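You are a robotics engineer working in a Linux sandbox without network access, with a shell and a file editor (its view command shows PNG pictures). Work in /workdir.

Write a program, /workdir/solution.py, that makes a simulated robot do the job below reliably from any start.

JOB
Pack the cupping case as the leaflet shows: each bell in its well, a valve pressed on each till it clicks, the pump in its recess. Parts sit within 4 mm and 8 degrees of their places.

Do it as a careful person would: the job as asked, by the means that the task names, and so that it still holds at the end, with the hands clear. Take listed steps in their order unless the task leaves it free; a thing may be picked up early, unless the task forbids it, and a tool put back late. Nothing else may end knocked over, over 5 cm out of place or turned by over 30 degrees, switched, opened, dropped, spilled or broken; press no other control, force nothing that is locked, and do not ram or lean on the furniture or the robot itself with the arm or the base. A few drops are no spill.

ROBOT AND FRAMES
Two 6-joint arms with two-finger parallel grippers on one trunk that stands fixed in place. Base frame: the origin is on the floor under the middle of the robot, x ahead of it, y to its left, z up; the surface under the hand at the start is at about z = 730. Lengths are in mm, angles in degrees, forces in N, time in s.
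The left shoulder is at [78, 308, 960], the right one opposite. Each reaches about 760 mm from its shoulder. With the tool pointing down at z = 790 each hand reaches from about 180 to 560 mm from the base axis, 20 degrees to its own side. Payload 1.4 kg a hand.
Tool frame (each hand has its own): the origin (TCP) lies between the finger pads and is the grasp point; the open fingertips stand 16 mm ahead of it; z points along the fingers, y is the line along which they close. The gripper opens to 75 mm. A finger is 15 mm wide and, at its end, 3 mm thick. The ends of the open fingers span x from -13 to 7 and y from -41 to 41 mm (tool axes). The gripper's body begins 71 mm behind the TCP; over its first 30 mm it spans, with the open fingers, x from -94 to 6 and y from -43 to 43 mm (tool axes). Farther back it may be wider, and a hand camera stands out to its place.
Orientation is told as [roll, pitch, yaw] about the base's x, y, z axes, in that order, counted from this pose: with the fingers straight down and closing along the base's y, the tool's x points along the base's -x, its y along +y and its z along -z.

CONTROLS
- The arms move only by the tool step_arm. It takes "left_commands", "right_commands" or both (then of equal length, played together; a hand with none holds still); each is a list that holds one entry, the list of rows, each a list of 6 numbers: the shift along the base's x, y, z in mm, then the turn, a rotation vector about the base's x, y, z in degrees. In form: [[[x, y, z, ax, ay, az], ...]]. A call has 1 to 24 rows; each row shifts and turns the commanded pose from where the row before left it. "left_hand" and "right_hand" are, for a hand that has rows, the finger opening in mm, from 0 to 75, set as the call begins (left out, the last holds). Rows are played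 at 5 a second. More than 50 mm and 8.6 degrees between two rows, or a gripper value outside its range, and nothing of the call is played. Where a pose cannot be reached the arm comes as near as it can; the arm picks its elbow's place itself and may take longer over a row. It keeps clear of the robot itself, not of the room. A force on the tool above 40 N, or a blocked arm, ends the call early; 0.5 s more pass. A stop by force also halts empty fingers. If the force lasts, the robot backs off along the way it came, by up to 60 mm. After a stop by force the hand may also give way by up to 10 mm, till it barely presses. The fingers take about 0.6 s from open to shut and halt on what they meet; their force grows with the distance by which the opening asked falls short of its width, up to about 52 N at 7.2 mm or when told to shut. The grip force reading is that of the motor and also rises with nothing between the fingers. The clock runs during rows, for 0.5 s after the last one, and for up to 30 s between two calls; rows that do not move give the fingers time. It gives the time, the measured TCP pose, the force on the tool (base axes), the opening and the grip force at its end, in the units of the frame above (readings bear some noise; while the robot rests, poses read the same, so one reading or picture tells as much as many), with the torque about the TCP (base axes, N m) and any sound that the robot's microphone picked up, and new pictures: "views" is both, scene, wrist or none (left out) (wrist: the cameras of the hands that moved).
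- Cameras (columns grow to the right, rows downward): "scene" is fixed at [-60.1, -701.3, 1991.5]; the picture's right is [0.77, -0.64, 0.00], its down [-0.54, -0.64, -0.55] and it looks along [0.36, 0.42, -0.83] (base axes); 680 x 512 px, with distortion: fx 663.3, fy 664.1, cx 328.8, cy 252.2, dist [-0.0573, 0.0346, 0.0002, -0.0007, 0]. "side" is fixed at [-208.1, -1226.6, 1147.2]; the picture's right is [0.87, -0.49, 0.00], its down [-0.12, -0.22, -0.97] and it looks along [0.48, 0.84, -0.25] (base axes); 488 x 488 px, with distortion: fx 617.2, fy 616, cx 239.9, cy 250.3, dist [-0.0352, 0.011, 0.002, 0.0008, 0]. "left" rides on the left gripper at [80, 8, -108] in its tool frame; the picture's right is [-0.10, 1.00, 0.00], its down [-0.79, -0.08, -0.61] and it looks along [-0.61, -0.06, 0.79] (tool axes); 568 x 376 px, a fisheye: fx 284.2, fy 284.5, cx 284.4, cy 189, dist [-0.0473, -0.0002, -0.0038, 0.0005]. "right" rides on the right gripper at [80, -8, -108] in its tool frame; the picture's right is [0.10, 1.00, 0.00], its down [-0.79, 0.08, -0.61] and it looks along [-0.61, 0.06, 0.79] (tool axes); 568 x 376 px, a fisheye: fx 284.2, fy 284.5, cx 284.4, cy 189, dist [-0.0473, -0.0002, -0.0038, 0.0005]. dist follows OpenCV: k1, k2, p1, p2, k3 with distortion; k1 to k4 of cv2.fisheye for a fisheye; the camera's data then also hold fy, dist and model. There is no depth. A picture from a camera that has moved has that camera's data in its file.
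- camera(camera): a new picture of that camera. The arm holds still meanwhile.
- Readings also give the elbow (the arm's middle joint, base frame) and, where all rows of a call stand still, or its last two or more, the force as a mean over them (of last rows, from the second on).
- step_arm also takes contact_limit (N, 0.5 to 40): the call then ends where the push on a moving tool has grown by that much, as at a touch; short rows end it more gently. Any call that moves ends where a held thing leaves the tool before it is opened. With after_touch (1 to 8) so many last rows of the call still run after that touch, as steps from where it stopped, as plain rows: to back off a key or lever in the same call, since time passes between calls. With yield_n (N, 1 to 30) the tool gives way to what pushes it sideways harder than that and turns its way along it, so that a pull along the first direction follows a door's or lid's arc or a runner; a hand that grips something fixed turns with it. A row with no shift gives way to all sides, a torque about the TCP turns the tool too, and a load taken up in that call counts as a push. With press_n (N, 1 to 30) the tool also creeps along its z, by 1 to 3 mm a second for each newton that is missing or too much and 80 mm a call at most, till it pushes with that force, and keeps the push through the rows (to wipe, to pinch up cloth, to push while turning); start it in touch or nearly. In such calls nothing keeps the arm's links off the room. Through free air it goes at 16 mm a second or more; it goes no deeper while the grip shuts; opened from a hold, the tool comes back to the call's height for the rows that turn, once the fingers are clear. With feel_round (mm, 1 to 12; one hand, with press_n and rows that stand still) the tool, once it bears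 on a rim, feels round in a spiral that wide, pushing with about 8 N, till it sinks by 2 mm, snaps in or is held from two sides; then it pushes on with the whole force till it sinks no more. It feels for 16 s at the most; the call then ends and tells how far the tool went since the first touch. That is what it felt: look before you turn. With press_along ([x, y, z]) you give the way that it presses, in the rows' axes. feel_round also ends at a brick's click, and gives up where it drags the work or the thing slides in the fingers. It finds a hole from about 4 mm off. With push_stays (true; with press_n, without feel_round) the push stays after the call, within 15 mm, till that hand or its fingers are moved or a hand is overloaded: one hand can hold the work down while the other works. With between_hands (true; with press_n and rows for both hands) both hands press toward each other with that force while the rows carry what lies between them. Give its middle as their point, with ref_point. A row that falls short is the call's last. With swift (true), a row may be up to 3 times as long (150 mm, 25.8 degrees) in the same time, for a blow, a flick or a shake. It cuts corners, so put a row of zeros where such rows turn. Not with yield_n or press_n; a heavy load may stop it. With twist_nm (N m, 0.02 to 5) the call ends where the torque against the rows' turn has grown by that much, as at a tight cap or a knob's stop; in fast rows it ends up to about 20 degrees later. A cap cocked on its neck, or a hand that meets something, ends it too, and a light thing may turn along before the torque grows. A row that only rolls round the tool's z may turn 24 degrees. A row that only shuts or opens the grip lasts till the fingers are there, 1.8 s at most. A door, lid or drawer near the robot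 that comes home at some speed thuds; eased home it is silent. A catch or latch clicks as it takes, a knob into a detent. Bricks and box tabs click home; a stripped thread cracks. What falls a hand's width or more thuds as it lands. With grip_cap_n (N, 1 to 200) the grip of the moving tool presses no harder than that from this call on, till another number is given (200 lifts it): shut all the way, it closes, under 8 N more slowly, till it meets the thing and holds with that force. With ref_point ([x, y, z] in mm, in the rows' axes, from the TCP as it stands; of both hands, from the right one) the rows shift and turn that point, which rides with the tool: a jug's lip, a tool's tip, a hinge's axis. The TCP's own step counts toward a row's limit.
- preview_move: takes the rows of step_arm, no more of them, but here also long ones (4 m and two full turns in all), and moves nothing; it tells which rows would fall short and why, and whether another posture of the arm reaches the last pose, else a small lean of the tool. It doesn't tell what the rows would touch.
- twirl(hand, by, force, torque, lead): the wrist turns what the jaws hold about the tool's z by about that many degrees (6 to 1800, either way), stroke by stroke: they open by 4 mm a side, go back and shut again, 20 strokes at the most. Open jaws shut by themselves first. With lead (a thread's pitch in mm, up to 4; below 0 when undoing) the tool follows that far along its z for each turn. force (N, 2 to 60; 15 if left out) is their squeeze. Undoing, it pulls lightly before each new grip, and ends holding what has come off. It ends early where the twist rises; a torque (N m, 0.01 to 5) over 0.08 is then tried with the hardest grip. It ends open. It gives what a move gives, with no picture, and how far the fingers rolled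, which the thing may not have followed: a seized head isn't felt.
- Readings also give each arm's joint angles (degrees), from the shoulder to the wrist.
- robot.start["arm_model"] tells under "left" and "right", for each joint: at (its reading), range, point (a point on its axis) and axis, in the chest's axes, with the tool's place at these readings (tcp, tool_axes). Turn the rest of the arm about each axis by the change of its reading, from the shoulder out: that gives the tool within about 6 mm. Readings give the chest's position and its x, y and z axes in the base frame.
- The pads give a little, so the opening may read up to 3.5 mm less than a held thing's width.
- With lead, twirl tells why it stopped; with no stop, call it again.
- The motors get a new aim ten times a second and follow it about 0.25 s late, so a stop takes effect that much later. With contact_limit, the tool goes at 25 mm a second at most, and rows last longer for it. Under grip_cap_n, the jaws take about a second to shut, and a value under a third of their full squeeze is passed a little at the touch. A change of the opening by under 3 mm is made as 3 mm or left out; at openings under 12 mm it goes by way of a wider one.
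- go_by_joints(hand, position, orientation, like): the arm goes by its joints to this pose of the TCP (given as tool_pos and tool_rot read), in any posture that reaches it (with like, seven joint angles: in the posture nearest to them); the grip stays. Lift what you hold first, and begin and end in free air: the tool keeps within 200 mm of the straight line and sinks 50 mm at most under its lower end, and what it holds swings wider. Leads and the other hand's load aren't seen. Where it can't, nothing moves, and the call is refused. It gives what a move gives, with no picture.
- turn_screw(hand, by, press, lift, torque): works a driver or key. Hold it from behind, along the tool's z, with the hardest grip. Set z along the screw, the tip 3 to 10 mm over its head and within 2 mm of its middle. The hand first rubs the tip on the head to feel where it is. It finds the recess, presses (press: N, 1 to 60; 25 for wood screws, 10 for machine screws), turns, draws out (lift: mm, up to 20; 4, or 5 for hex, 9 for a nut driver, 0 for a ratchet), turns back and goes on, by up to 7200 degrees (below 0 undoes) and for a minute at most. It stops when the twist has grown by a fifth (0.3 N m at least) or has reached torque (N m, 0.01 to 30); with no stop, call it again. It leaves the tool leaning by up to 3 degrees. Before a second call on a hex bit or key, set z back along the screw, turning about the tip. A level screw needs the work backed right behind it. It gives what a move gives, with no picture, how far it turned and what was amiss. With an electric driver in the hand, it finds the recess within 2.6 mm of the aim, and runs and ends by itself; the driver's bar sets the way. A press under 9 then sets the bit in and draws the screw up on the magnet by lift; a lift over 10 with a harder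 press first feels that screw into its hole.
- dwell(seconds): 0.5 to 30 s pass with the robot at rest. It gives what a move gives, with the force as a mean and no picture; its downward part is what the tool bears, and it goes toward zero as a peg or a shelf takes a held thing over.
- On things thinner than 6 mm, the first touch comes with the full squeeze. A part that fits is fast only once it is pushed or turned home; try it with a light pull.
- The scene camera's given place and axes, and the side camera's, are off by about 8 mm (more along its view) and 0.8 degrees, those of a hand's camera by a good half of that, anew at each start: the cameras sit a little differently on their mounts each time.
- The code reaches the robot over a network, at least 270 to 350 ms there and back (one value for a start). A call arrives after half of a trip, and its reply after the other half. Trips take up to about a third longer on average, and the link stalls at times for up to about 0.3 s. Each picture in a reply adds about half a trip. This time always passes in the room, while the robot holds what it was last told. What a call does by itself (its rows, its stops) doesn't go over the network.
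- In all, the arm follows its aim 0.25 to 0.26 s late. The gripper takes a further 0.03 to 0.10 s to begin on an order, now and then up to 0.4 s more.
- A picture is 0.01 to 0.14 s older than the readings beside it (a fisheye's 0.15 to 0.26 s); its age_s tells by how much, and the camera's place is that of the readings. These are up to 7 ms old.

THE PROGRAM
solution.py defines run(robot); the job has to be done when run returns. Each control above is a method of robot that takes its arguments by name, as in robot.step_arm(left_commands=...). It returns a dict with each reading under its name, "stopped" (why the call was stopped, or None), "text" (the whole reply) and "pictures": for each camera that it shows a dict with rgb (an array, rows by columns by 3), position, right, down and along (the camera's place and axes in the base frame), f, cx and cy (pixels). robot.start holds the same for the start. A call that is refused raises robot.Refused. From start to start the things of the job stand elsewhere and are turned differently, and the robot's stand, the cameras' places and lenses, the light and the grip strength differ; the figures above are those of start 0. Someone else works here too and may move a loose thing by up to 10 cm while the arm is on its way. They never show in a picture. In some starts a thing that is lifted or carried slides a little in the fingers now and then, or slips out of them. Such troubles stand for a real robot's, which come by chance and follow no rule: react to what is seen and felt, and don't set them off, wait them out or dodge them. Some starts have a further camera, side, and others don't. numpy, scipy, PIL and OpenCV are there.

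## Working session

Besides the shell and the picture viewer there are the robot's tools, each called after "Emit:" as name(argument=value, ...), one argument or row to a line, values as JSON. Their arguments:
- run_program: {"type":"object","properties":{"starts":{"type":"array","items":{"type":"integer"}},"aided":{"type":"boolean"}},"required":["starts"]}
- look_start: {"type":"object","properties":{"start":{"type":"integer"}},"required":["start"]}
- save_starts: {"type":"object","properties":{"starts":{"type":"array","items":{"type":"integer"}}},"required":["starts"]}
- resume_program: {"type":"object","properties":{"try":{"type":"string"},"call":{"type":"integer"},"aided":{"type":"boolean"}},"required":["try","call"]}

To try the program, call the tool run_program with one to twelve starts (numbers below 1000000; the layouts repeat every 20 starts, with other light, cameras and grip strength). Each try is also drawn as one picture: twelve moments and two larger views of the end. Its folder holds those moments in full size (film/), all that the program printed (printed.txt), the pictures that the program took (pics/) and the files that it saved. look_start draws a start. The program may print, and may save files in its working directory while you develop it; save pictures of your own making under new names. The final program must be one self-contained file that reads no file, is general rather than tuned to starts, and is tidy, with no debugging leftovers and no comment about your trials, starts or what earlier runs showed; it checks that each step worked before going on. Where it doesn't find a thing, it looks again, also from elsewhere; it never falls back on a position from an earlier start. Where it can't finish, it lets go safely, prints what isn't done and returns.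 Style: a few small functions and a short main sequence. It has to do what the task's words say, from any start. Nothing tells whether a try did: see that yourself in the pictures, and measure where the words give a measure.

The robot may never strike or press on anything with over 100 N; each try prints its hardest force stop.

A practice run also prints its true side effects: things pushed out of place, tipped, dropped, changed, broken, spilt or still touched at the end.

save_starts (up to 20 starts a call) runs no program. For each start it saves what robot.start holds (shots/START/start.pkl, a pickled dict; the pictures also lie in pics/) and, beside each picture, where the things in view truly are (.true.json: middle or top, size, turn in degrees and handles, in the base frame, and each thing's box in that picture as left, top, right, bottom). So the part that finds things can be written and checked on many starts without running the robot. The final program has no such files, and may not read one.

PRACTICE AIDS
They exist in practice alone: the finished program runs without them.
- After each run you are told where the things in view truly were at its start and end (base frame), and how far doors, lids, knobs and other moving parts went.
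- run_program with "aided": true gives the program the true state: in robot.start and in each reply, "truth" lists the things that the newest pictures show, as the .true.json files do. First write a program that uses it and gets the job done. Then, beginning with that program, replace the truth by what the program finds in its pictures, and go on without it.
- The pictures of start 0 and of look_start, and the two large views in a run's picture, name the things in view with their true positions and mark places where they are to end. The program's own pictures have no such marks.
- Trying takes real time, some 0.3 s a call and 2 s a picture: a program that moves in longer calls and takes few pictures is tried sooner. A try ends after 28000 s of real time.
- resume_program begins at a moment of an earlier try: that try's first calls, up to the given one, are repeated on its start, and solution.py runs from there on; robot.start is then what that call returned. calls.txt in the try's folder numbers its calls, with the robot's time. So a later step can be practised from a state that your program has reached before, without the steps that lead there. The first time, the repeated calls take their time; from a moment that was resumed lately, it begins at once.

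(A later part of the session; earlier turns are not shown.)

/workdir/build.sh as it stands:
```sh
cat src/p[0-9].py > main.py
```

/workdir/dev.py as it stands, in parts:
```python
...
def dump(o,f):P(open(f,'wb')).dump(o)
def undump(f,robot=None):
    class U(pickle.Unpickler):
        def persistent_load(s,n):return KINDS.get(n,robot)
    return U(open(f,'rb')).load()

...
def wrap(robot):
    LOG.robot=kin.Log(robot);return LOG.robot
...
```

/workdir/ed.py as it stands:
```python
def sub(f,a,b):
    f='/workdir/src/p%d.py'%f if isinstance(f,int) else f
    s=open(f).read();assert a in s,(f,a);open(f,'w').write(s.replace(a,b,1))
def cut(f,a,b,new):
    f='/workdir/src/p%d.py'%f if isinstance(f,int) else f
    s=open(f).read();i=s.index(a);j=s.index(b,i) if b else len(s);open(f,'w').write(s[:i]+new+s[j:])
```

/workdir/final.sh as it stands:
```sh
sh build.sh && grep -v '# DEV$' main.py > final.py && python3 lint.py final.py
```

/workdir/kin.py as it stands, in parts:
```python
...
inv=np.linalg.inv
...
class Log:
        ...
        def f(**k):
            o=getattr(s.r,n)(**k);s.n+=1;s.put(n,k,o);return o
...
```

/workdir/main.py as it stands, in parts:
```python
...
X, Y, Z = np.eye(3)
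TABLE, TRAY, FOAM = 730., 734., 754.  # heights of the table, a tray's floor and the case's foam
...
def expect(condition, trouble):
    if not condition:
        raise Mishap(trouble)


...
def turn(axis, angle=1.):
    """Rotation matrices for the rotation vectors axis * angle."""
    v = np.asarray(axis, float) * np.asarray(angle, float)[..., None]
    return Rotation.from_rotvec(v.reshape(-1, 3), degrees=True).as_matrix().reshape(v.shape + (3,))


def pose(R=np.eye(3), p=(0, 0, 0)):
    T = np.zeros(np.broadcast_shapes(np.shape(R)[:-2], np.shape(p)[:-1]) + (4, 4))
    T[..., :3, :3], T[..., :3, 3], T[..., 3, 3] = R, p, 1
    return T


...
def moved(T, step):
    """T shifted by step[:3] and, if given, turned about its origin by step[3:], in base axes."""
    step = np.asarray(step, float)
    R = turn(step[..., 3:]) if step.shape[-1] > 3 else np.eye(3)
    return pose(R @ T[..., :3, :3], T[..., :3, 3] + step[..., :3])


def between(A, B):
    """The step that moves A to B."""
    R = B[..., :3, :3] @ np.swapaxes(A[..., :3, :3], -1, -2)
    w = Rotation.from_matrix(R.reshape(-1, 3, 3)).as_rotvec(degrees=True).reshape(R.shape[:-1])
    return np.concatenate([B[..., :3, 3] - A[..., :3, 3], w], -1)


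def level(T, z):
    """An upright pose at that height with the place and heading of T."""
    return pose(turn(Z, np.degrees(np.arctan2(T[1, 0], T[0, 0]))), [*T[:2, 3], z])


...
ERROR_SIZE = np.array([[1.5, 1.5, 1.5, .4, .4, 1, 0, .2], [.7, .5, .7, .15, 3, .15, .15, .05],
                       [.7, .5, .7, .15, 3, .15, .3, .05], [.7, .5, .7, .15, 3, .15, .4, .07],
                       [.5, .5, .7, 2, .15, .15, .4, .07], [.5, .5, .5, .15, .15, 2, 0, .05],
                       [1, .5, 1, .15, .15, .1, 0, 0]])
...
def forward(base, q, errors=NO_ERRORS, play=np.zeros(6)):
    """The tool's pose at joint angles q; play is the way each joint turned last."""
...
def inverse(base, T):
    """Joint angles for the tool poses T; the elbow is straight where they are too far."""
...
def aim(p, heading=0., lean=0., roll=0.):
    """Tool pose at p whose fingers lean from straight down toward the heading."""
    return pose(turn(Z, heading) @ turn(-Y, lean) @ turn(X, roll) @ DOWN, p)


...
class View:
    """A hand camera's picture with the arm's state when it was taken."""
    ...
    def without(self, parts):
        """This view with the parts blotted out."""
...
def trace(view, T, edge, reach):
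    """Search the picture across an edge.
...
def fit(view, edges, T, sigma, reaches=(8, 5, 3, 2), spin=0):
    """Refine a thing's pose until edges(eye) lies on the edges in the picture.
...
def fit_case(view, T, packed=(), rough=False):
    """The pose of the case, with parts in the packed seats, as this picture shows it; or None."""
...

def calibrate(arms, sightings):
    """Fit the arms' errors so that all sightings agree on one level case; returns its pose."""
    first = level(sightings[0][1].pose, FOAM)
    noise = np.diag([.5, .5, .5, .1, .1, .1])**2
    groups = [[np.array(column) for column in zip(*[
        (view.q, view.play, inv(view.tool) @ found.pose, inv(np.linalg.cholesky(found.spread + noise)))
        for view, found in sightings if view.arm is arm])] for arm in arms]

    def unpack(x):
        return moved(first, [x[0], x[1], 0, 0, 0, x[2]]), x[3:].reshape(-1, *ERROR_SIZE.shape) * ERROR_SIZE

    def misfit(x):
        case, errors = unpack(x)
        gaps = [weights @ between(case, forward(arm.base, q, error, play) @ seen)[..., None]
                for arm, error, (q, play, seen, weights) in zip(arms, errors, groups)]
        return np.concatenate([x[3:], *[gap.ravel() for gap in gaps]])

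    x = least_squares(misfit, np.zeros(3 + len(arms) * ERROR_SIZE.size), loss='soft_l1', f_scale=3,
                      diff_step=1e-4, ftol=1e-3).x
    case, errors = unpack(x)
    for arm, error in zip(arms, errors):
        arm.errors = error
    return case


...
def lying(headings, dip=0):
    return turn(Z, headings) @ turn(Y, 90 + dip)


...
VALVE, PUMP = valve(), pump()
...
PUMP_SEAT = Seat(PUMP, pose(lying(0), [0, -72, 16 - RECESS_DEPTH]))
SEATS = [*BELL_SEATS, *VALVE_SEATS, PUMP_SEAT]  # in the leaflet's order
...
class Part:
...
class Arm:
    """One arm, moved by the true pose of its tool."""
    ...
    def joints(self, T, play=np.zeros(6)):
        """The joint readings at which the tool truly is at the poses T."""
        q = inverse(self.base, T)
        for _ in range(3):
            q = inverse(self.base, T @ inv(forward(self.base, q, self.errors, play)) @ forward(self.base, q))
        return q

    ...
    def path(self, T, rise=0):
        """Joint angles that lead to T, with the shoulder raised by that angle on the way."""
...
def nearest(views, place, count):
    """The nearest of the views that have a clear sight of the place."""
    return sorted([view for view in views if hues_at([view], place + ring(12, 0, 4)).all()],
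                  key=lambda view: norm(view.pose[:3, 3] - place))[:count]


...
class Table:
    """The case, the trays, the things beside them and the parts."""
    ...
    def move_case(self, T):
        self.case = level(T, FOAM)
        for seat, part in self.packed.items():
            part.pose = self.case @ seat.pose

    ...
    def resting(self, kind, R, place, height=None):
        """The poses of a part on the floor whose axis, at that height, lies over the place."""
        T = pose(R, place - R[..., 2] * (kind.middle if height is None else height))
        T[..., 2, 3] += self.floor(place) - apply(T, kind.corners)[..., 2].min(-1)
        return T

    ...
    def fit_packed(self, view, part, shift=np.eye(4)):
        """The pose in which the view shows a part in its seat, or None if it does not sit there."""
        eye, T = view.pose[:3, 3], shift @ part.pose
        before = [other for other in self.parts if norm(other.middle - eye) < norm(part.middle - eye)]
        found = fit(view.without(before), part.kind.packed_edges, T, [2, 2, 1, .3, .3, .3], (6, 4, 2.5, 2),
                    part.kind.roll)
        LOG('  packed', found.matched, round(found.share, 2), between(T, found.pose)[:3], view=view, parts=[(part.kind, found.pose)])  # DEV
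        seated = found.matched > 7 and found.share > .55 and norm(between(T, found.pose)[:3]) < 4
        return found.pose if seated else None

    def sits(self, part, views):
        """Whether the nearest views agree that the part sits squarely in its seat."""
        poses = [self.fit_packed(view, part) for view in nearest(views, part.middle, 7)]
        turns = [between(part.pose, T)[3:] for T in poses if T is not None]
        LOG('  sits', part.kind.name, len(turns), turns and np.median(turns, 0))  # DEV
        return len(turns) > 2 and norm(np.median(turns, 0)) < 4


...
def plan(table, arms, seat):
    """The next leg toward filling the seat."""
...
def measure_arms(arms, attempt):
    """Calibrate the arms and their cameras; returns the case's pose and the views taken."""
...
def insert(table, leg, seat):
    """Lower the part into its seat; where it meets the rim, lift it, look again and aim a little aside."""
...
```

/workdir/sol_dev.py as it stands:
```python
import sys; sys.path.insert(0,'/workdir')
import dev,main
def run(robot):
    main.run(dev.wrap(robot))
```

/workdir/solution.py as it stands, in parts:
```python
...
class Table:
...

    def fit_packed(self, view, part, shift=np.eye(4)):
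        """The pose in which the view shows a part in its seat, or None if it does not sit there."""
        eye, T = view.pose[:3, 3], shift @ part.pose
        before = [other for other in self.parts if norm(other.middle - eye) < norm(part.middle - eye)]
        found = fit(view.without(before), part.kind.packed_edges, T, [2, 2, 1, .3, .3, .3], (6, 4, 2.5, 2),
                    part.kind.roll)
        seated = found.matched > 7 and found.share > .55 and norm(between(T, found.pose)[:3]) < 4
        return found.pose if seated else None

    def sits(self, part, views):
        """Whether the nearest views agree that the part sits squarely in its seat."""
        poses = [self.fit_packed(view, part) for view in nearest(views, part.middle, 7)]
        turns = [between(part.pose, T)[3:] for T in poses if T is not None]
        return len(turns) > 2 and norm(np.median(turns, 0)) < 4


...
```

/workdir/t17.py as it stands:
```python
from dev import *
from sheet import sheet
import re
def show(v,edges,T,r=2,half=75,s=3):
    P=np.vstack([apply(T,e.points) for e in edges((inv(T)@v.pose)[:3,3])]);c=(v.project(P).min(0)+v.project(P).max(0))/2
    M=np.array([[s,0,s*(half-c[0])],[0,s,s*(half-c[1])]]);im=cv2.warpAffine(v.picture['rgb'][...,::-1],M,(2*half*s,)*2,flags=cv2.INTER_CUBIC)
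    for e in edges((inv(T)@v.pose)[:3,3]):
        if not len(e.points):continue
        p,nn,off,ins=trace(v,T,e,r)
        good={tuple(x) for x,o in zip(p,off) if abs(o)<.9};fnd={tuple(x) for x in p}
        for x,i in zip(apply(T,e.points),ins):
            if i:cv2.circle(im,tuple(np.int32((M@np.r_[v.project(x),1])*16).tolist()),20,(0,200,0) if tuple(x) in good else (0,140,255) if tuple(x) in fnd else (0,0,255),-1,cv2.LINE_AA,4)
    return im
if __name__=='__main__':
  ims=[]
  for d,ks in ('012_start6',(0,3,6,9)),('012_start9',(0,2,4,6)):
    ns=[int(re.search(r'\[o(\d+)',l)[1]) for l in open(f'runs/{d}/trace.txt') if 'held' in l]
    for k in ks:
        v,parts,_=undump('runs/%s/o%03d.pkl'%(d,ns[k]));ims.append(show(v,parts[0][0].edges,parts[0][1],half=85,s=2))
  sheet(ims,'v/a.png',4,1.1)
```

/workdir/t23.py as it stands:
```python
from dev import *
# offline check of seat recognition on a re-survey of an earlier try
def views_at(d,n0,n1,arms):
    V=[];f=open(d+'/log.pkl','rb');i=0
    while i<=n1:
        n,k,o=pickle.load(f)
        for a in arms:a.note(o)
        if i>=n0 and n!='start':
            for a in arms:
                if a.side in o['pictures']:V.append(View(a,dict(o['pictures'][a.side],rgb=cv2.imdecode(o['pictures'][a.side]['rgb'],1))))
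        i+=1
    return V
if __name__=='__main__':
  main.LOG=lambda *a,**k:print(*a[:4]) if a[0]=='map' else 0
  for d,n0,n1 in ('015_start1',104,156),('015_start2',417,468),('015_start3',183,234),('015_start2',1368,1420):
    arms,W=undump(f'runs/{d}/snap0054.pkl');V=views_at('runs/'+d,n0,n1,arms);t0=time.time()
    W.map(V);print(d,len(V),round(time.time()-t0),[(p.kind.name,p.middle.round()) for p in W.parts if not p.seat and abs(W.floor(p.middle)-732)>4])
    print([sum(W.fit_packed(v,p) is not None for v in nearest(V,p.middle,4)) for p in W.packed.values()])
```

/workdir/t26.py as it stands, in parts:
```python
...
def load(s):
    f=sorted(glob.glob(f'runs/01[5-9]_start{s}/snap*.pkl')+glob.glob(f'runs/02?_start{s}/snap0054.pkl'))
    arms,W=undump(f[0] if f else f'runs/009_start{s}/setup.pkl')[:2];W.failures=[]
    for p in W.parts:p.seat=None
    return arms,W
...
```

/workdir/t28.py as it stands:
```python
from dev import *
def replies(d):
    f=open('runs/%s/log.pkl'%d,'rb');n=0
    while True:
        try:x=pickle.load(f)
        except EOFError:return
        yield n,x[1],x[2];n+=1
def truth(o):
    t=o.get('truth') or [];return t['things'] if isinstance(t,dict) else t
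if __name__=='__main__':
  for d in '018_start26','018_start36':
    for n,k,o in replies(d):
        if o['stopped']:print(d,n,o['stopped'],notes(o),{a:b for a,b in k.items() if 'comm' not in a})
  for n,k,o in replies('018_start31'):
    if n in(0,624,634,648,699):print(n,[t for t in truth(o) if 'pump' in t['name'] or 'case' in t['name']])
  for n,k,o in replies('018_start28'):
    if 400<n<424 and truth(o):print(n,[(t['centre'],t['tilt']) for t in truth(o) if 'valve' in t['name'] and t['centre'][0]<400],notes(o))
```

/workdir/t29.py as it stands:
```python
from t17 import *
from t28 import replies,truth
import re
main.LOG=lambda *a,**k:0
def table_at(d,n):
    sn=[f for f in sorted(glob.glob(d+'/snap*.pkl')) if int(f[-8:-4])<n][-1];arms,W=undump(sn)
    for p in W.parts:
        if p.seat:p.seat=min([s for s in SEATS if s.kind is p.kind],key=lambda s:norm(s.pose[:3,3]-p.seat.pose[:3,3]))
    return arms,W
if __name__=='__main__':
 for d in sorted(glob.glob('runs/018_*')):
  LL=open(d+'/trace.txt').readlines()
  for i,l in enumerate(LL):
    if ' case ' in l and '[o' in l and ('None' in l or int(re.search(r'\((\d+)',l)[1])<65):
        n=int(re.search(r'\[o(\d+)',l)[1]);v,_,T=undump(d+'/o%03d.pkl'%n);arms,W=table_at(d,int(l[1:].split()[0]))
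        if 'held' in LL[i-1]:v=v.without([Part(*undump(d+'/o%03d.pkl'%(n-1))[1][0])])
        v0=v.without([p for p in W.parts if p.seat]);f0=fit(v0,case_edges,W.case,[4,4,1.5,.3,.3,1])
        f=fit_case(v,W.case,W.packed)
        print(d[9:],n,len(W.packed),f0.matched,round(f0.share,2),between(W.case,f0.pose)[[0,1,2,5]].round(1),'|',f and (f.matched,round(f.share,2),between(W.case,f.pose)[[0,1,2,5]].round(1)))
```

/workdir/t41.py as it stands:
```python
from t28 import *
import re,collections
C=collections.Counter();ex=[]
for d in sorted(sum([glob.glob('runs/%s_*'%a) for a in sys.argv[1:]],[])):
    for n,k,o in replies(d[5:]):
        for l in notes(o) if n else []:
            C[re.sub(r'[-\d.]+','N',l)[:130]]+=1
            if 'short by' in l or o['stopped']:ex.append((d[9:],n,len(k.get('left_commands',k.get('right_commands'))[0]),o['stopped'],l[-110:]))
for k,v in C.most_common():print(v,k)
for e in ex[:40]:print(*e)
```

```bash
cd /workdir && cat > t51.py <<'E'
"""calibration residuals, as logged and with a simulated move of the case"""
from dev import *
main.LOG=lambda *a,**k:0
class Replay:
    Refused=KeyError
    def __init__(s,d):s.f=open(d+'/log.pkl','rb');s.start=s.step_arm()
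    def step_arm(s,**k):
        o=pickle.load(s.f)[2]
        for p in o['pictures'].values():p['rgb']=cv2.imdecode(p['rgb'],1)
        return o
class Done(Exception):pass
oc=main.calibrate
def res(arms,S):
    case=oc(arms,S)
    g=np.array([between(case,forward(v.arm.base,v.q,v.arm.errors,v.play)@inv(v.tool)@f.pose) for v,f in S])
    return case,np.sort(norm(g[:,:2],axis=1))[::-1],np.array([forward(a.base,a.joints(aim([480,0,780])) if 0 else inverse(a.base,aim([480,0,780])),a.errors)[:3,3]-case[:3,3] for a in arms])
def spy(arms,S):
    case,r,ref=res(arms,S);print(d[5:],len(S),'res',r[:4].round(1),'rms',np.sqrt((r**2).mean()).round(2),flush=True)
    if sim:
        order=sorted(range(len(S)),key=lambda i:i)
        for k in (2,5,9,len(S)-4,len(S)-1):
            out=[]
            for m in ([10,0],[0,20],[-20,20]):
                S2=[(v,f._replace(pose=moved(f.pose,[*m,0])) if i>=k else f) for i,(v,f) in enumerate(S)]
                c2,r2,ref2=res(arms,S2);e=ref2-ref;out.append('max %.1f rms %.1f err %.1f'%(r2[0],np.sqrt((r2**2).mean()),norm(e[0]-e[1])))
            print('   from',k,' | '.join(out),flush=True)
    raise Done
main.calibrate=spy
sim=sys.argv[1]=='sim'
for d in sys.argv[2:]:
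    r=Replay(d);arms=[Arm(r,s) for s in('left','right')]
    try:measure_arms(arms,0)
    except Done:pass
E
export OMP_NUM_THREADS=1; (python3 t51.py sim runs/024_start119 runs/024_start129 > a.txt 2>&1 &) ; timeout 560 python3 t51.py no runs/026_* runs/024_* runs/021_*; cat a.txt
```

```text
026_start239 18 res [29.9 22.1 11.6 11.6] rms 9.7
026_start251 18 res [0.8 0.7 0.7 0.6] rms 0.49
024_start119 18 res [1.2 1.  0.9 0.8] rms 0.58
024_start120 18 res [1.2 0.7 0.6 0.6] rms 0.52
024_start121 17 res [0.8 0.7 0.7 0.6] rms 0.5
024_start123 18 res [1.3 1.2 1.  0.9] rms 0.7
024_start124 18 res [1.4 1.  0.9 0.9] rms 0.62
024_start128 18 res [1.1 0.8 0.8 0.7] rms 0.58
024_start129 18 res [1.4 1.2 1.  0.6] rms 0.61
024_start130 18 res [2.  1.1 0.8 0.6] rms 0.65
024_start131 18 res [0.8 0.7 0.7 0.6] rms 0.48
024_start133 18 res [0.7 0.7 0.7 0.6] rms 0.47
024_start135 18 res [1.1 1.  1.  0.8] rms 0.56
024_start136 18 res [0.9 0.6 0.6 0.5] rms 0.42
021_start41 17 res [1.1 0.8 0.8 0.8] rms 0.53
021_start52 18 res [1.3 0.9 0.7 0.6] rms 0.53
021_start54 18 res [1.1 1.  0.9 0.9] rms 0.62
021_start59 18 res [1.2 1.  0.8 0.8] rms 0.58
021_start65 18 res [1.8 1.5 1.4 1.1] rms 0.82
021_start73 18 res [3.8 0.9 0.7 0.7] rms 1.03
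021_start74 18 res [1.2 0.8 0.8 0.8] rms 0.59
021_start78 17 res [0.9 0.7 0.6 0.6] rms 0.48
024_start119 18 res [1.2 1.  0.9 0.8] rms 0.58
   from 2 max 6.1 rms 2.1 err 1.3 | max 16.4 rms 4.9 err 1.5 | max 21.5 rms 6.1 err 4.0
   from 5 max 6.2 rms 2.6 err 2.3 | max 16.0 rms 5.4 err 1.6 | max 19.8 rms 7.4 err 6.9
   from 9 max 5.3 rms 2.5 err 4.4 | max 12.3 rms 4.6 err 10.1 | max 16.3 rms 6.2 err 10.9
   from 14 max 4.2 rms 1.6 err 3.4 | max 8.3 rms 4.0 err 12.7 | max 12.3 rms 4.7 err 12.7
   from 17 max 6.9 rms 1.7 err 0.5 | max 17.3 rms 4.1 err 0.7 | max 26.0 rms 6.2 err 0.7
024_start129 18 res [1.4 1.2 1.  0.6] rms 0.61
   from 2 max 5.0 rms 1.8 err 1.3 | max 18.0 rms 5.6 err 2.7 | max 23.8 rms 6.9 err 5.0
   from 5 max 5.8 rms 2.4 err 3.1 | max 17.8 rms 6.6 err 6.5 | max 25.2 rms 9.0 err 13.5
   from 9 max 4.3 rms 2.2 err 2.5 | max 12.3 rms 4.9 err 12.6 | max 20.4 rms 7.4 err 12.4
   from 14 max 4.3 rms 1.5 err 3.1 | max 12.2 rms 4.4 err 6.8 | max 12.5 rms 5.2 err 13.0
   from 17 max 6.9 rms 1.8 err 0.6 | max 16.4 rms 4.0 err 1.0 | max 24.6 rms 5.9 err 1.0
```

```bash
cd /workdir && cp -r src src_c7 && F=$(grep -l "def calibrate" src/*.py) && python3 - $F <<'E'
import sys
from ed import *
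f=sys.argv[1]
cut(f,"def calibrate(arms, sightings):","    for arm, error in zip(arms, errors):\n        arm.errors = error",'''def calibrate(arms, sightings, tolerance):
    """Fit the arms' errors so that all sightings agree on one level case; returns its pose."""
    first = level(sightings[0][1].pose, FOAM)
    noise = np.diag([.5, .5, .5, .1, .1, .1])**2
    groups = [[np.array(column) for column in zip(*[
        (view.q, view.play, inv(view.tool) @ found.pose, inv(np.linalg.cholesky(found.spread + noise)))
        for view, found in sightings if view.arm is arm])] for arm in arms]
    weights = np.vstack([group[-1] for group in groups])

    def unpack(x):
        return moved(first, [x[0], x[1], 0, 0, 0, x[2]]), x[3:].reshape(-1, *ERROR_SIZE.shape) * ERROR_SIZE

    def misses(x):
        case, errors = unpack(x)
        return np.vstack([between(case, forward(arm.base, q, error, play) @ seen)
                          for arm, error, (q, play, seen, _) in zip(arms, errors, groups)])

    def misfit(x):
        return np.r_[x[3:], (weights @ misses(x)[..., None]).ravel()]

    x = least_squares(misfit, np.zeros(3 + len(arms) * ERROR_SIZE.size), loss='soft_l1', f_scale=3,
                      diff_step=1e-4, ftol=1e-3).x
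    scatter = norm(misses(x)[:, :2]) / np.sqrt(len(sightings))
    expect(scatter < tolerance, 'the sightings of the case disagree; it may have been moved')
    case, errors = unpack(x)
''')
sub(7,"calibrate(arms, sightings)","calibrate(arms, sightings, tolerance=1.4 + .2 * attempt)")
E
sh build.sh; export OMP_NUM_THREADS=1
cat > t52.py <<'E'
from t29 import *
C=[];main.LOG=lambda *a,**k:C.append(a[-1])
d='runs/024_start119'
for step in ([35,-9,0,0,0,0],[60,0,0,0,0,0],[85,0,0,0,0,0]):
    arms,W=undump(sorted(glob.glob(d+'/snap*.pkl'))[0]);W.failures=[];out=[];W.case=moved(W.case,step)
    for seat in SEATS:
        s=''
        try:
            for k in range(8):
                leg=plan(W,arms,seat);s+='%d'%C[-1]+'>'*(not leg.final)
                if leg.final:leg.part.pose,leg.part.seat=W.case@seat.pose,seat;break
                ax=leg.end[:3,2];leg.part.pose=W.resting(leg.part.kind,np.eye(3) if ax[2]>.7 else lying(np.degrees(np.arctan2(ax[1],ax[0]))),leg.end[:3,3],0)
        except Mishap as e:s+='!!!'
        out.append(s)
    print(W.case[:2,3].round(),' '.join(out),flush=True)
print('leaflet',W.fixtures[0].pose[:2,3].round(),W.fixtures[0].half.round())
E
python3 t52.py > a.txt 2>&1 &
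cat > t53.py <<'E'
"""pump pose relative to the case in the last survey of an unlogged try; arms from a logged try of the same start"""
from t29 import *
import json
d,ref=sys.argv[1:3];arms,W=table_at('runs/'+ref,9999);o=pickle.load(open('runs/%s/log.pkl'%ref,'rb'))[2]
cam=lambda c:pose(Rotation.from_matrix(np.transpose([c[k] for k in('right','down','along')])).as_matrix(),c['position'])
class R:start=o
nom={a.side:Arm(R,a.side).mount for a in arms};V=[]
for f in sorted(glob.glob('runs/%s/pics/*.png'%d),key=lambda s:int(s.split('/')[-1].split('_')[0]))[-24:]:
    c=json.load(open(f[:-3]+'json'));c['rgb']=cv2.imread(f)[...,::-1].copy();a=arms['right' in f]
    a.q=inverse(a.base,cam(c)@inv(nom[a.side]));a.play=np.zeros(6);a.width=75;V.append(View(a,c))
W.parts=[Part(s.kind,W.case@s.pose,s) for s in SEATS]
F=[fit_case(v,W.case,W.packed) for v in V];W.move_case(max(filter(None,F),key=lambda f:f.score).pose);p=W.parts[-1];A=[]
for v in nearest(V,p.middle,7):
    T=W.fit_packed(v,p);f=fit_case(v,W.case,W.packed);sh=f.pose@inv(W.case) if f else np.eye(4)
    g=fit(v,PUMP.packed_edges,sh@p.pose,[2,2,3,1,1,1],(6,4,2.5,2),15)
    loc=lambda A,B:np.r_[W.case[:3,:3].T@between(A,B)[:3],W.case[:3,:3].T@between(A,B)[3:]].round(1)
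    print('as is',None if T is None else loc(p.pose,T),' free',g.matched,round(g.share,2),loc(sh@p.pose,g.pose))
print(W.sits(p,V))
E
python3 t53.py 025_start251 026_start251; echo; python3 t53.py 026_start251 026_start251; wait; cat a.txt
```

```text
as is None  free 74 0.7 [ 1.   0.5  2.1 12.8 -1.4  1. ]
as is [-0.6 -1.1 -0.1 -2.6 -0.   0.1]  free 37 0.74 [-1.1  0.   0.2  1.4 -0.2  0.5]
as is [-1.7 -0.8  0.2  0.6 -0.  -0. ]  free 11 1.0 [-1.6 -0.2  2.2  1.1 -0.3  0. ]
as is None  free 68 0.74 [ 0.6 -0.1  3.4 11.8 -1.3  0.1]
as is [ 1.5 -2.6  1.2 -0.3 -0.3 -0.1]  free 86 0.83 [-0.2  0.1  2.8  2.2 -1.6 -0.1]
as is [ 0.9 -2.4  0.8  7.8 -0.2 -0. ]  free 86 0.81 [-0.  -0.4  3.8 12.4 -1.   0.6]
as is [ 1.9 -1.3  0.8  9.3 -0.1  0.1]  free 80 0.76 [ 0.5  0.1  2.4 12.9 -0.9  0.9]
True

as is [ 1.5 -0.4 -0.6  0.5  0.1  0.1]  free 68 0.64 [ 1.8 -0.4 -1.7  1.   0.1  0.5]
as is [-0.3  0.2 -0.4 -3.   0.   0.1]  free 33 0.72 [ 0.3 -0.8 -1.5 -3.7  0.3  0.1]
as is None  free 3 1.0 [ 0.4 -1.  -0.9  0.9  0.1 -0.2]
as is [ 1.1 -2.1  0.6 -0.1 -0.1 -0.2]  free 62 0.66 [ 0.3 -0.5  0.  -0.5 -0.1 -0.6]
as is [-1.6 -0.1  0.3 -0.7  0.1  0. ]  free 81 0.79 [ 0.4 -0.7  1.9 -0.6  0.6 -0.3]
as is [ 0.6 -0.7 -0.4 -0.4  0.1 -0.1]  free 90 0.87 [ 0.6 -0.6 -0.4 -0.7  0.2 -0.2]
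as is [-0.2 -1.5 -0.7  0.3  0.2  0.1]  free 75 0.71 [ 1.4 -0.3 -0.8  1.7  0.8  0.4]
True
[572.  -6.] 9 14>8 15>7 6 6 11 3 4 28>20 20 26>18 32>25>13 32>20>9 32>17>6 44>18>6 57>18 14>7
[597.   3.] 14 21>15 17>10 11 7 10>4 4 5 30>21 31>23 21 33>18 26>18 34>19 46>20>9 57>18 16>9
[622.   3.] !!! !!! 22>16 !!! 9 11>5 5 6 !!! !!! 49>42 256>241 15 26>18 30>23>11 35>21 21>13
leaflet [749. 106.] [195.  50. 200.]
```

```bash
cd /workdir && export OMP_NUM_THREADS=1 && cat > t54.py <<'E'
"""cache: views near the pump seat for every survey with the pump at the case, with its true height"""
from t29 import *
from t23 import views_at
import os;os.makedirs('pv',exist_ok=True)
def save(name,z,W,V):
    W.parts=[Part(s.kind,W.case@s.pose,s) for s in SEATS[:-1]]
    F=[fit_case(v,W.case,W.packed) for v in V];W.move_case(max(filter(None,F),key=lambda f:f.score).pose)
    vs=nearest(V,(W.case@PUMP_SEAT.pose)[:3,3],9)
    for v in vs:
        v.arm=copy(v.arm);v.arm.reply=None
        for c in 'clear','maps','hues':v.__dict__.pop(c,None)
    dump((z,W.case,vs),'pv/%s.pkl'%name);print(name,z,end='; ',flush=True)
for d in sys.argv[1:]:
    ns=[int(l[1:].split()[0]) for l in open(d+'/trace.txt') if ' map ' in l];Z={};last=None
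    for n,k,o in replies(d[5:]):
        for t in truth(o) or []:
            if 'pump' in t['name']:last=t['centre']
        Z[n]=last
    for n in ns:
        if Z.get(n) and Z[n][2]>755:
            try:
                arms,W=table_at(d,n);save('%s_%d'%(d[5:],n),Z[n][2],W,views_at(d,n-50,n,arms))
            except Exception as e:print(d,n,repr(e)[:40])
E
cat >> t53.py <<'E'
if len(sys.argv)>3:
    sys.argv=sys.argv[:1];import t54;t54.save(d,761.,W,V)
E
python3 t53.py 025_start251 026_start251 save | tail -1; ls -d runs/018_* runs/020_* runs/021_* runs/024_* runs/026_start251 | timeout 570 xargs -P2 -n3 python3 t54.py | sed 's/_start/_/g'
```

```text
025_start251 761.0; 018_22_905 758.0; 018_30_880 758.0; 018_25_693 758.0; 018_31_699 761.0; 018_26_909 758.0; 018_36_959 758.0; 020_43_834 758.0; 020_40_751 758.0; 020_44_741 758.0; 020_49_723 758.0; 020_47_808 758.0; 020_51_710 761.0; 020_53_881 758.0; 020_51_786 758.0; 020_55_687 758.0; 020_52_1285 758.0; 020_57_745 758.0; 021_52_1271 758.0; 020_58_961 758.0; 021_54_893 763.0; 021_41_964 758.0; 021_54_983 766.0; 021_54_1059 758.0; 021_65_751 758.0; 021_73_795 758.0; 021_78_859 758.0; 021_74_743 758.0; 024_119_947 758.0; 024_120_748 758.0; 024_121_890 758.0; 024_123_769 758.0; 024_128_846 758.0; 024_124_824 758.0; 024_129_793 758.0; 024_130_831 758.0; 024_131_781 758.0; 024_133_786 758.0; 024_136_738 758.0; 024_135_832 758.0; 026_251_781 758.0; 
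```

```bash
cd /workdir && export OMP_NUM_THREADS=1 && cat > t55.py <<'E'
from t29 import *
np.set_printoptions(precision=0)
ROLLS=(-14,-7,0,7,14)
for f in sys.argv[1:]:
    z,case,vs=undump(f);W=Table();W.case=case;W.parts=[Part(s.kind,case@s.pose,s) for s in SEATS[:-1]];p=Part(PUMP,case@PUMP_SEAT.pose);M=[];S=0
    for v in vs[:7]:
        eye=v.pose[:3,3];u=v.without([o for o in W.parts if norm(o.middle-eye)<norm(p.middle-eye)])
        F=[fit(u,PUMP.packed_edges,moved(p.pose@pose(turn(Z,r)),abs(r)/4*Z),[2,2,1,.3,.3,.3],(6,4,2.5,2),1) for r in ROLLS]
        M.append([g.matched for g in F]);S+=F[2].in_sight
    M=np.sum(M,0);print(f[3:-4].replace('_start','_').ljust(13),int(z),M,'%.2f'%(M[2]/S),'ratio %.2f'%(M[2]/M[[0,4]].max()),W.sits(p,vs),flush=True)
E
ls pv/*.pkl | xargs -P2 -n5 python3 t55.py | sort -k2,2 -k1,1
```

```text
025_251       761 [244 277 305 375 402] 0.53 ratio 0.76 False
018_22_905    758 [260 295 331 311 264] 0.66 ratio 1.25 True
018_25_693    758 [301 403 444 381 288] 0.69 ratio 1.48 True
018_26_909    758 [307 376 414 370 295] 0.73 ratio 1.35 True
018_30_880    758 [275 369 420 355 246] 0.65 ratio 1.53 True
018_36_959    758 [283 356 402 334 257] 0.69 ratio 1.42 True
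020_40_751    758 [272 397 453 378 293] 0.67 ratio 1.55 True
020_43_834    758 [274 402 444 378 266] 0.70 ratio 1.62 True
020_44_741    758 [328 421 470 375 296] 0.69 ratio 1.43 True
020_47_808    758 [278 386 456 356 261] 0.66 ratio 1.64 True
020_49_723    758 [337 419 457 413 335] 0.73 ratio 1.36 True
020_51_786    758 [345 410 468 423 334] 0.72 ratio 1.36 True
020_53_881    758 [273 357 435 374 271] 0.70 ratio 1.59 True
020_55_687    758 [273 366 427 375 287] 0.62 ratio 1.49 True
020_57_745    758 [317 403 446 356 288] 0.71 ratio 1.41 True
020_58_961    758 [295 376 415 349 281] 0.72 ratio 1.41 True
021_41_964    758 [269 355 425 342 280] 0.63 ratio 1.52 True
021_65_751    758 [268 348 381 320 240] 0.66 ratio 1.42 True
021_73_795    758 [287 378 440 362 274] 0.70 ratio 1.53 True
021_74_743    758 [246 363 421 338 223] 0.68 ratio 1.71 True
021_78_859    758 [288 343 385 334 273] 0.68 ratio 1.34 True
018_31_699    761 [424 394 304 257 227] 0.50 ratio 0.72 False
020_51_710    761 [240 256 291 355 383] 0.53 ratio 0.76 False
021_54_893    763 [261 259 256 235 241] 0.42 ratio 0.98 False
021_54_983    766 [215 264 282 278 205] 0.46 ratio 1.31 False
020_52_1285   758 [244 300 356 323 217] 0.65 ratio 1.46 True
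021_52_1271   758 [248 295 362 329 252] 0.66 ratio 1.44 True
021_54_1059   758 [243 344 404 342 234] 0.66 ratio 1.66 True
024_119_947   758 [275 358 433 363 271] 0.68 ratio 1.57 True
024_120_748   758 [236 325 354 261 208] 0.62 ratio 1.50 True
024_121_890   758 [272 377 449 376 284] 0.67 ratio 1.58 True
024_123_769   758 [278 373 427 361 271] 0.65 ratio 1.54 True
024_124_824   758 [204 302 345 282 222] 0.66 ratio 1.55 True
024_128_846   758 [336 416 466 393 324] 0.68 ratio 1.39 True
024_129_793   758 [350 432 476 417 347] 0.77 ratio 1.36 True
024_130_831   758 [267 369 427 362 292] 0.65 ratio 1.46 True
024_131_781   758 [275 372 422 388 267] 0.73 ratio 1.53 True
024_133_786   758 [318 399 458 397 321] 0.71 ratio 1.43 True
024_135_832   758 [273 351 417 364 273] 0.62 ratio 1.53 True
024_136_738   758 [301 385 430 356 265] 0.70 ratio 1.43 True
026_251_781   758 [280 360 414 371 266] 0.74 ratio 1.48 True
```

```bash
cd /workdir && export OMP_NUM_THREADS=1 && python3 - <<'E'
from ed import *
cut(5,"    def fit_packed(self, view, part, shift=np.eye(4)):","        LOG('  packed'",'''    def fit_near(self, view, part, T, spin):
        """Fit a part in the case close to the pose T, leaving out what stands in front of it."""
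        eye = view.pose[:3, 3]
        before = [other for other in self.parts if norm(other.middle - eye) < norm(part.middle - eye)]
        return fit(view.without(before), part.kind.packed_edges, T, [2, 2, 1, .3, .3, .3], (6, 4, 2.5, 2), spin)

    def fit_packed(self, view, part, shift=np.eye(4)):
        """The pose in which the view shows a part in its seat, or None if it does not sit there."""
        T = shift @ part.pose
        found = self.fit_near(view, part, T, part.kind.roll)
''')
cut(5,"    def sits(self, part, views):","        turns = [",'''    def rolled(self, part, views):
        """Whether the views fit as well to the part lying rolled, with one side up on the foam."""
        poses = [moved(part.pose @ pose(turn(Z, roll)), abs(roll) / 4 * Z) for roll in (0, -14, 14)]
        flat, *others = [sum(self.fit_near(view, part, T, 1).matched for view in views) for T in poses]
        return flat < 1.1 * max(others)

    def sits(self, part, views):
        """Whether the nearest views agree that the part sits squarely in its seat."""
        views = nearest(views, part.middle, 7)
        if part.kind.roll and self.rolled(part, views):
            return False
        poses = [self.fit_packed(view, part) for view in views]
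''')
E
sh final.sh; cat > t56.py <<'E'
from t29 import *
import collections
R=collections.Counter()
for f in sorted(glob.glob('pv/*.pkl')):
    z,case,vs=undump(f);W=Table();W.case=case;W.parts=[Part(s.kind,case@s.pose,s) for s in SEATS[:-1]];p=Part(PUMP,case@PUMP_SEAT.pose)
    R[(z,'rolled' if W.rolled(p,vs[:7]) else 'flat','sits' if W.sits(p,vs) else 'rejected')]+=1
print(R)
E
python3 t56.py; cp sol_dev.py solution.py
```

```text
1395 lines
Counter({(758.0, 'flat', 'sits'): 36, (761.0, 'rolled', 'rejected'): 3, (763.0, 'rolled', 'rejected'): 1, (766.0, 'flat', 'rejected'): 1})
```

Emit:
run_program(
  starts=[239,255],
  aided=true,
)

```text
start 239: the program ran to its end; ended at 2097 s after 1260 calls; force stops 0; side effects: none; picture: runs/027_start239/film.png
truly, at the start (base frame, mm): cupping case middle [530.0, 0.0, 744.0], turned -90.0 degrees; medium cupping bell middle [520.0, 285.0, 766.0], turned -20.0 degrees; large cupping bell middle [415.0, 291.0, 766.0], turned 171.0 degrees; large cupping bell middle [597.0, 378.0, 766.0], turned -62.0 degrees; large cupping bell middle [492.0, 482.0, 762.0], turned -95.0 degrees; small cupping bell middle [619.0, 213.0, 766.0], turned -39.0 degrees; small cupping bell middle [506.0, 215.0, 766.0], turned 69.0 degrees; medium cupping bell middle [638.0, 277.0, 766.0], turned -95.0 degrees; medium cupping bell middle [500.0, 391.0, 766.0], turned 0.0 degrees; hand pump middle [484.0, -290.0, 750.0], turned -5.0 degrees; cup valve middle [354.0, -106.0, 738.0], turned -4.0 degrees; cup valve middle [368.0, -156.0, 738.0], turned 178.0 degrees; cup valve middle [567.0, -428.0, 742.0], turned -28.0 degrees; cup valve middle [610.0, -395.0, 745.0], turned 0.0 degrees; cup valve middle [581.0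, -187.0, 742.0], turned -27.0 degrees; cup valve middle [616.0, -289.0, 742.0], turned 71.0 degrees
truly, at the end (base frame, mm): cupping case middle [533.0, -1.0, 744.0], turned -90.0 degrees; medium cupping bell middle [605.0, 105.0, 767.0], turned -47.0 degrees; large cupping bell middle [604.0, 35.0, 767.0], turned 150.0 degrees; large cupping bell middle [606.0, -37.0, 767.0], turned -128.0 degrees; large cupping bell middle [605.0, -106.0, 767.0], turned -64.0 degrees; small cupping bell middle [536.0, 34.0, 767.0], turned -62.0 degrees; small cupping bell middle [536.0, 104.0, 767.0], turned 65.0 degrees; medium cupping bell middle [535.0, -36.0, 767.0], turned -122.0 degrees; medium cupping bell middle [534.0, -107.0, 767.0], turned -63.0 degrees; hand pump middle [459.0, 0.0, 758.0], turned -90.0 degrees; cup valve middle [606.0, -37.0, 801.0], turned -174.0 degrees; cup valve middle [535.0, -36.0, 801.0], turned 142.0 degrees; cup valve middle [536.0, 104.0, 801.0], turned -118.0 degrees; cup valve middle [604.0, 35.0, 801.0], turned 47.0 degrees; cup valve middle [536.0, 34.0, 801.0], turned -134.0 degrees; cup valve middle [534.0, -107.0, 801.0], turned -147.0 degrees
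a large bell is not where it was
a large bell was not brought over
a bell is no longer in its well
the fingers did not get round a valve
the case is packed

start 255: the program ran to its end; ended at 1334 s after 810 calls; force stops 0; side effects: none; picture: runs/027_start255/film.png
truly, at the start (base frame, mm): cupping case middle [455.0, 89.0, 744.0], turned 8.0 degrees; medium cupping bell middle [471.0, 573.0, 762.0], turned 142.0 degrees; large cupping bell middle [302.0, 579.0, 762.0], turned -103.0 degrees; large cupping bell middle [570.0, 456.0, 766.0], turned -32.0 degrees; large cupping bell middle [318.0, 389.0, 766.0], turned 51.0 degrees; small cupping bell middle [568.0, 269.0, 766.0], turned 90.0 degrees; small cupping bell middle [350.0, 475.0, 766.0], turned -1.0 degrees; medium cupping bell middle [523.0, 358.0, 766.0], turned -46.0 degrees; medium cupping bell middle [422.0, 277.0, 766.0], turned 51.0 degrees; hand pump middle [390.0, -163.0, 750.0], turned -79.0 degrees; cup valve middle [543.0, -102.0, 742.0], turned -87.0 degrees; cup valve middle [301.0, -84.0, 742.0], turned -97.0 degrees; cup valve middle [560.0, -235.0, 745.0], turned 0.0 degrees; cup valve middle [560.0, -295.0, 745.0], turned 0.0 degrees; cup valve middle [509.0, -90.0, 742.0], turned 70.0 degrees; cup valve middle [522.0, -187.0, 742.0], turned 147.0 degrees
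truly, at the end (base frame, mm): cupping case middle [455.0, 89.0, 744.0], turned 8.0 degrees; medium cupping bell middle [558.0, 106.0, 767.0], turned 65.0 degrees; large cupping bell middle [478.0, 165.0, 767.0], turned 127.0 degrees; large cupping bell middle [548.0, 175.0, 767.0], turned -79.0 degrees; large cupping bell middle [409.0, 153.0, 767.0], turned -4.0 degrees; small cupping bell middle [419.0, 86.0, 767.0], turned 59.0 degrees; small cupping bell middle [350.0, 76.0, 767.0], turned -74.0 degrees; medium cupping bell middle [488.0, 96.0, 767.0], turned -73.0 degrees; medium cupping bell middle [341.0, 146.0, 767.0], turned 19.0 degrees; hand pump middle [463.0, 17.0, 758.0], turned 9.0 degrees; cup valve middle [341.0, 146.0, 801.0], turned -67.0 degrees; cup valve middle [419.0, 86.0, 801.0], turned -47.0 degrees; cup valve middle [409.0, 153.0, 801.0], turned 27.0 degrees; cup valve middle [478.0, 165.0, 801.0], turned 146.0 degrees; cup valve middle [350.0, 76.0, 801.0], turned -71.0 degrees; cup valve middle [488.0, 96.0, 801.0], turned -74.0 degrees
a pump does not seem to sit in its place
the case is packed
```

```bash
cd /workdir && grep -B5 MISHAP runs/027_start239/trace.txt | cut -c1-170; python3 t41.py 027_start239 2>&1 | cut -c1-260 | head -12; cat > solution.py <<'E'
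import sys; sys.path.insert(0,'/workdir')
import dev,main,pickle,cv2
class Joined:
    """logged replies for the first calls, then the live robot"""
    def __init__(s,robot,d,n):s.r=robot;s.Refused=robot.Refused;s.left=n+1;s.f=open(d+'/log.pkl','rb');s.start=s.step_arm()
    def step_arm(s,**k):
        if not s.left:return s.r.step_arm(**k)
        s.left-=1;o=pickle.load(s.f)[2]
        for p in o['pictures'].values():p['rgb']=cv2.imdecode(p['rgb'],1)
        return o
def run(robot):
    main.run(dev.wrap(Joined(robot,'/workdir/runs/026_start239',54)))
E
```

```text
#82   case (246, 0.99) [-0.4  0.9  0.2 -0.   0.1  0.1] [o018]
#82   packed 18 0.95 [-0.1 -0.6  0.2] [o019]
#82 SNAP 
#82 plan 53.0 0.0 11.32 
#84 pick large bell left True [598.6 384.2 763.7] 10 0.08 [-8.3 -0.1 -0.5  0.7] [o020]
#87 MISHAP a large bell is not where it was 
--
#192       low [-0.6  0.3 34.6] 2.21 F[1.0, 0.8, 0.5] 
#193       low [ 0.5  0.1 22.1] 1.77 F[5.3, 3.2, 3.6] 
#194       low [ 4.6  1.9 13.6] 5.26 F[-0.3, 0.4, 1.3] 
#195       low [3.1 2.4 4.5] 8.08 F[0.2, 1.0, 1.4] 
#196       low [-2.2 -0.1 -3.9] 4.16 F[0.7, 0.6, 1.3] 
#199 MISHAP a large bell was not brought over 
--
#854       low [ 0.1  0.5 44.7] 0.68 F[0.8, -1.0, 0.9] 
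#855       low [-0.2  0.5 33.2] 1.12 F[-4.1, 6.3, 1.3] 
#856       low [ 0.6 -0.2 21.9] 1.85 F[0.3, 1.0, 0.1] 
#857       low [-0.2  0.3  9.7] 1.7 F[1.4, -1.1, 1.0] 
#858       low [ 0.2  1.2 -0.3] 1.39 F[-4.9, 6.5, 2.1] 
#861 MISHAP a bell is no longer in its well 
--
#1025 pick valve right False [ 589.8 -183.1  741.2] 67 0.82 [ 0.6  2.  -0.  -3.3] [o177]
#1027       low [-0.1  2.3 14.1] 3.4 F[0.8, 0.8, 0.6] 
#1028       low [1.4 1.7 7.3] 4.62 F[4.9, 0.8, 0.1] 
#1029       low [0.9 2.  5. ] 9.65 F[-5.7, -0.7, 4.1] 
#1030       low [0.8 1.5 5.2] 14.88 F[8.8, 1.7, 6.2] 
#1033 MISHAP the fingers did not get round a valve 
```

Emit:
resume_program(
  try="026_start239",
  call=54,
  aided=true,
)

```text
start 239: the program ran to its end; ended at 2254 s after 1244 calls; force stops 0; side effects: none; picture: runs/028_start239/film.png
truly, at the start (base frame, mm): cupping case middle [530.0, 0.0, 744.0], turned -90.0 degrees; medium cupping bell middle [520.0, 285.0, 766.0], turned -20.0 degrees; large cupping bell middle [415.0, 291.0, 766.0], turned 171.0 degrees; large cupping bell middle [597.0, 378.0, 766.0], turned -62.0 degrees; large cupping bell middle [492.0, 482.0, 762.0], turned -95.0 degrees; small cupping bell middle [619.0, 213.0, 766.0], turned -39.0 degrees; small cupping bell middle [506.0, 215.0, 766.0], turned 69.0 degrees; medium cupping bell middle [638.0, 277.0, 766.0], turned -95.0 degrees; medium cupping bell middle [500.0, 391.0, 766.0], turned 0.0 degrees; hand pump middle [484.0, -290.0, 750.0], turned -5.0 degrees; cup valve middle [354.0, -106.0, 738.0], turned -4.0 degrees; cup valve middle [368.0, -156.0, 738.0], turned 178.0 degrees; cup valve middle [567.0, -428.0, 742.0], turned -28.0 degrees; cup valve middle [610.0,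 -395.0, 745.0], turned 0.0 degrees; cup valve middle [581.0, -187.0, 742.0], turned -27.0 degrees; cup valve middle [616.0, -289.0, 742.0], turned 71.0 degrees
truly, at the end (base frame, mm): cupping case middle [569.0, -11.0, 744.0], turned -90.0 degrees; medium cupping bell middle [639.0, 94.0, 767.0], turned -34.0 degrees; large cupping bell middle [642.0, -45.0, 767.0], turned 109.0 degrees; large cupping bell middle [641.0, 25.0, 767.0], turned -97.0 degrees; large cupping bell middle [642.0, -114.0, 767.0], turned -85.0 degrees; small cupping bell middle [571.0, 24.0, 767.0], turned -55.0 degrees; small cupping bell middle [571.0, 94.0, 767.0], turned 67.0 degrees; medium cupping bell middle [571.0, -115.0, 767.0], turned -112.0 degrees; medium cupping bell middle [572.0, -45.0, 767.0], turned -45.0 degrees; hand pump middle [496.0, -11.0, 758.0], turned -90.0 degrees; cup valve middle [641.0, 25.0, 801.0], turned 175.0 degrees; cup valve middle [572.0, -45.0, 801.0], turned -148.0 degrees; cup valve middle [571.0, 24.0, 801.0], turned -161.0 degrees; cup valve middle [642.0, -114.0, 801.0], turned -18.0 degrees; cup valve middle [571.0, 94.0, 801.0], turned -84.0 degrees; cup valve middle [571.0, -115.0, 801.0], turned -27.0 degrees
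the sightings of the case disagree; it may have been moved
the sightings of the case disagree; it may have been moved
a large bell slipped out of the fingers
a valve is not where it was
the fingers did not get round a valve
the fingers did not get round a valve
the fingers did not get round a valve
the case is packed
```

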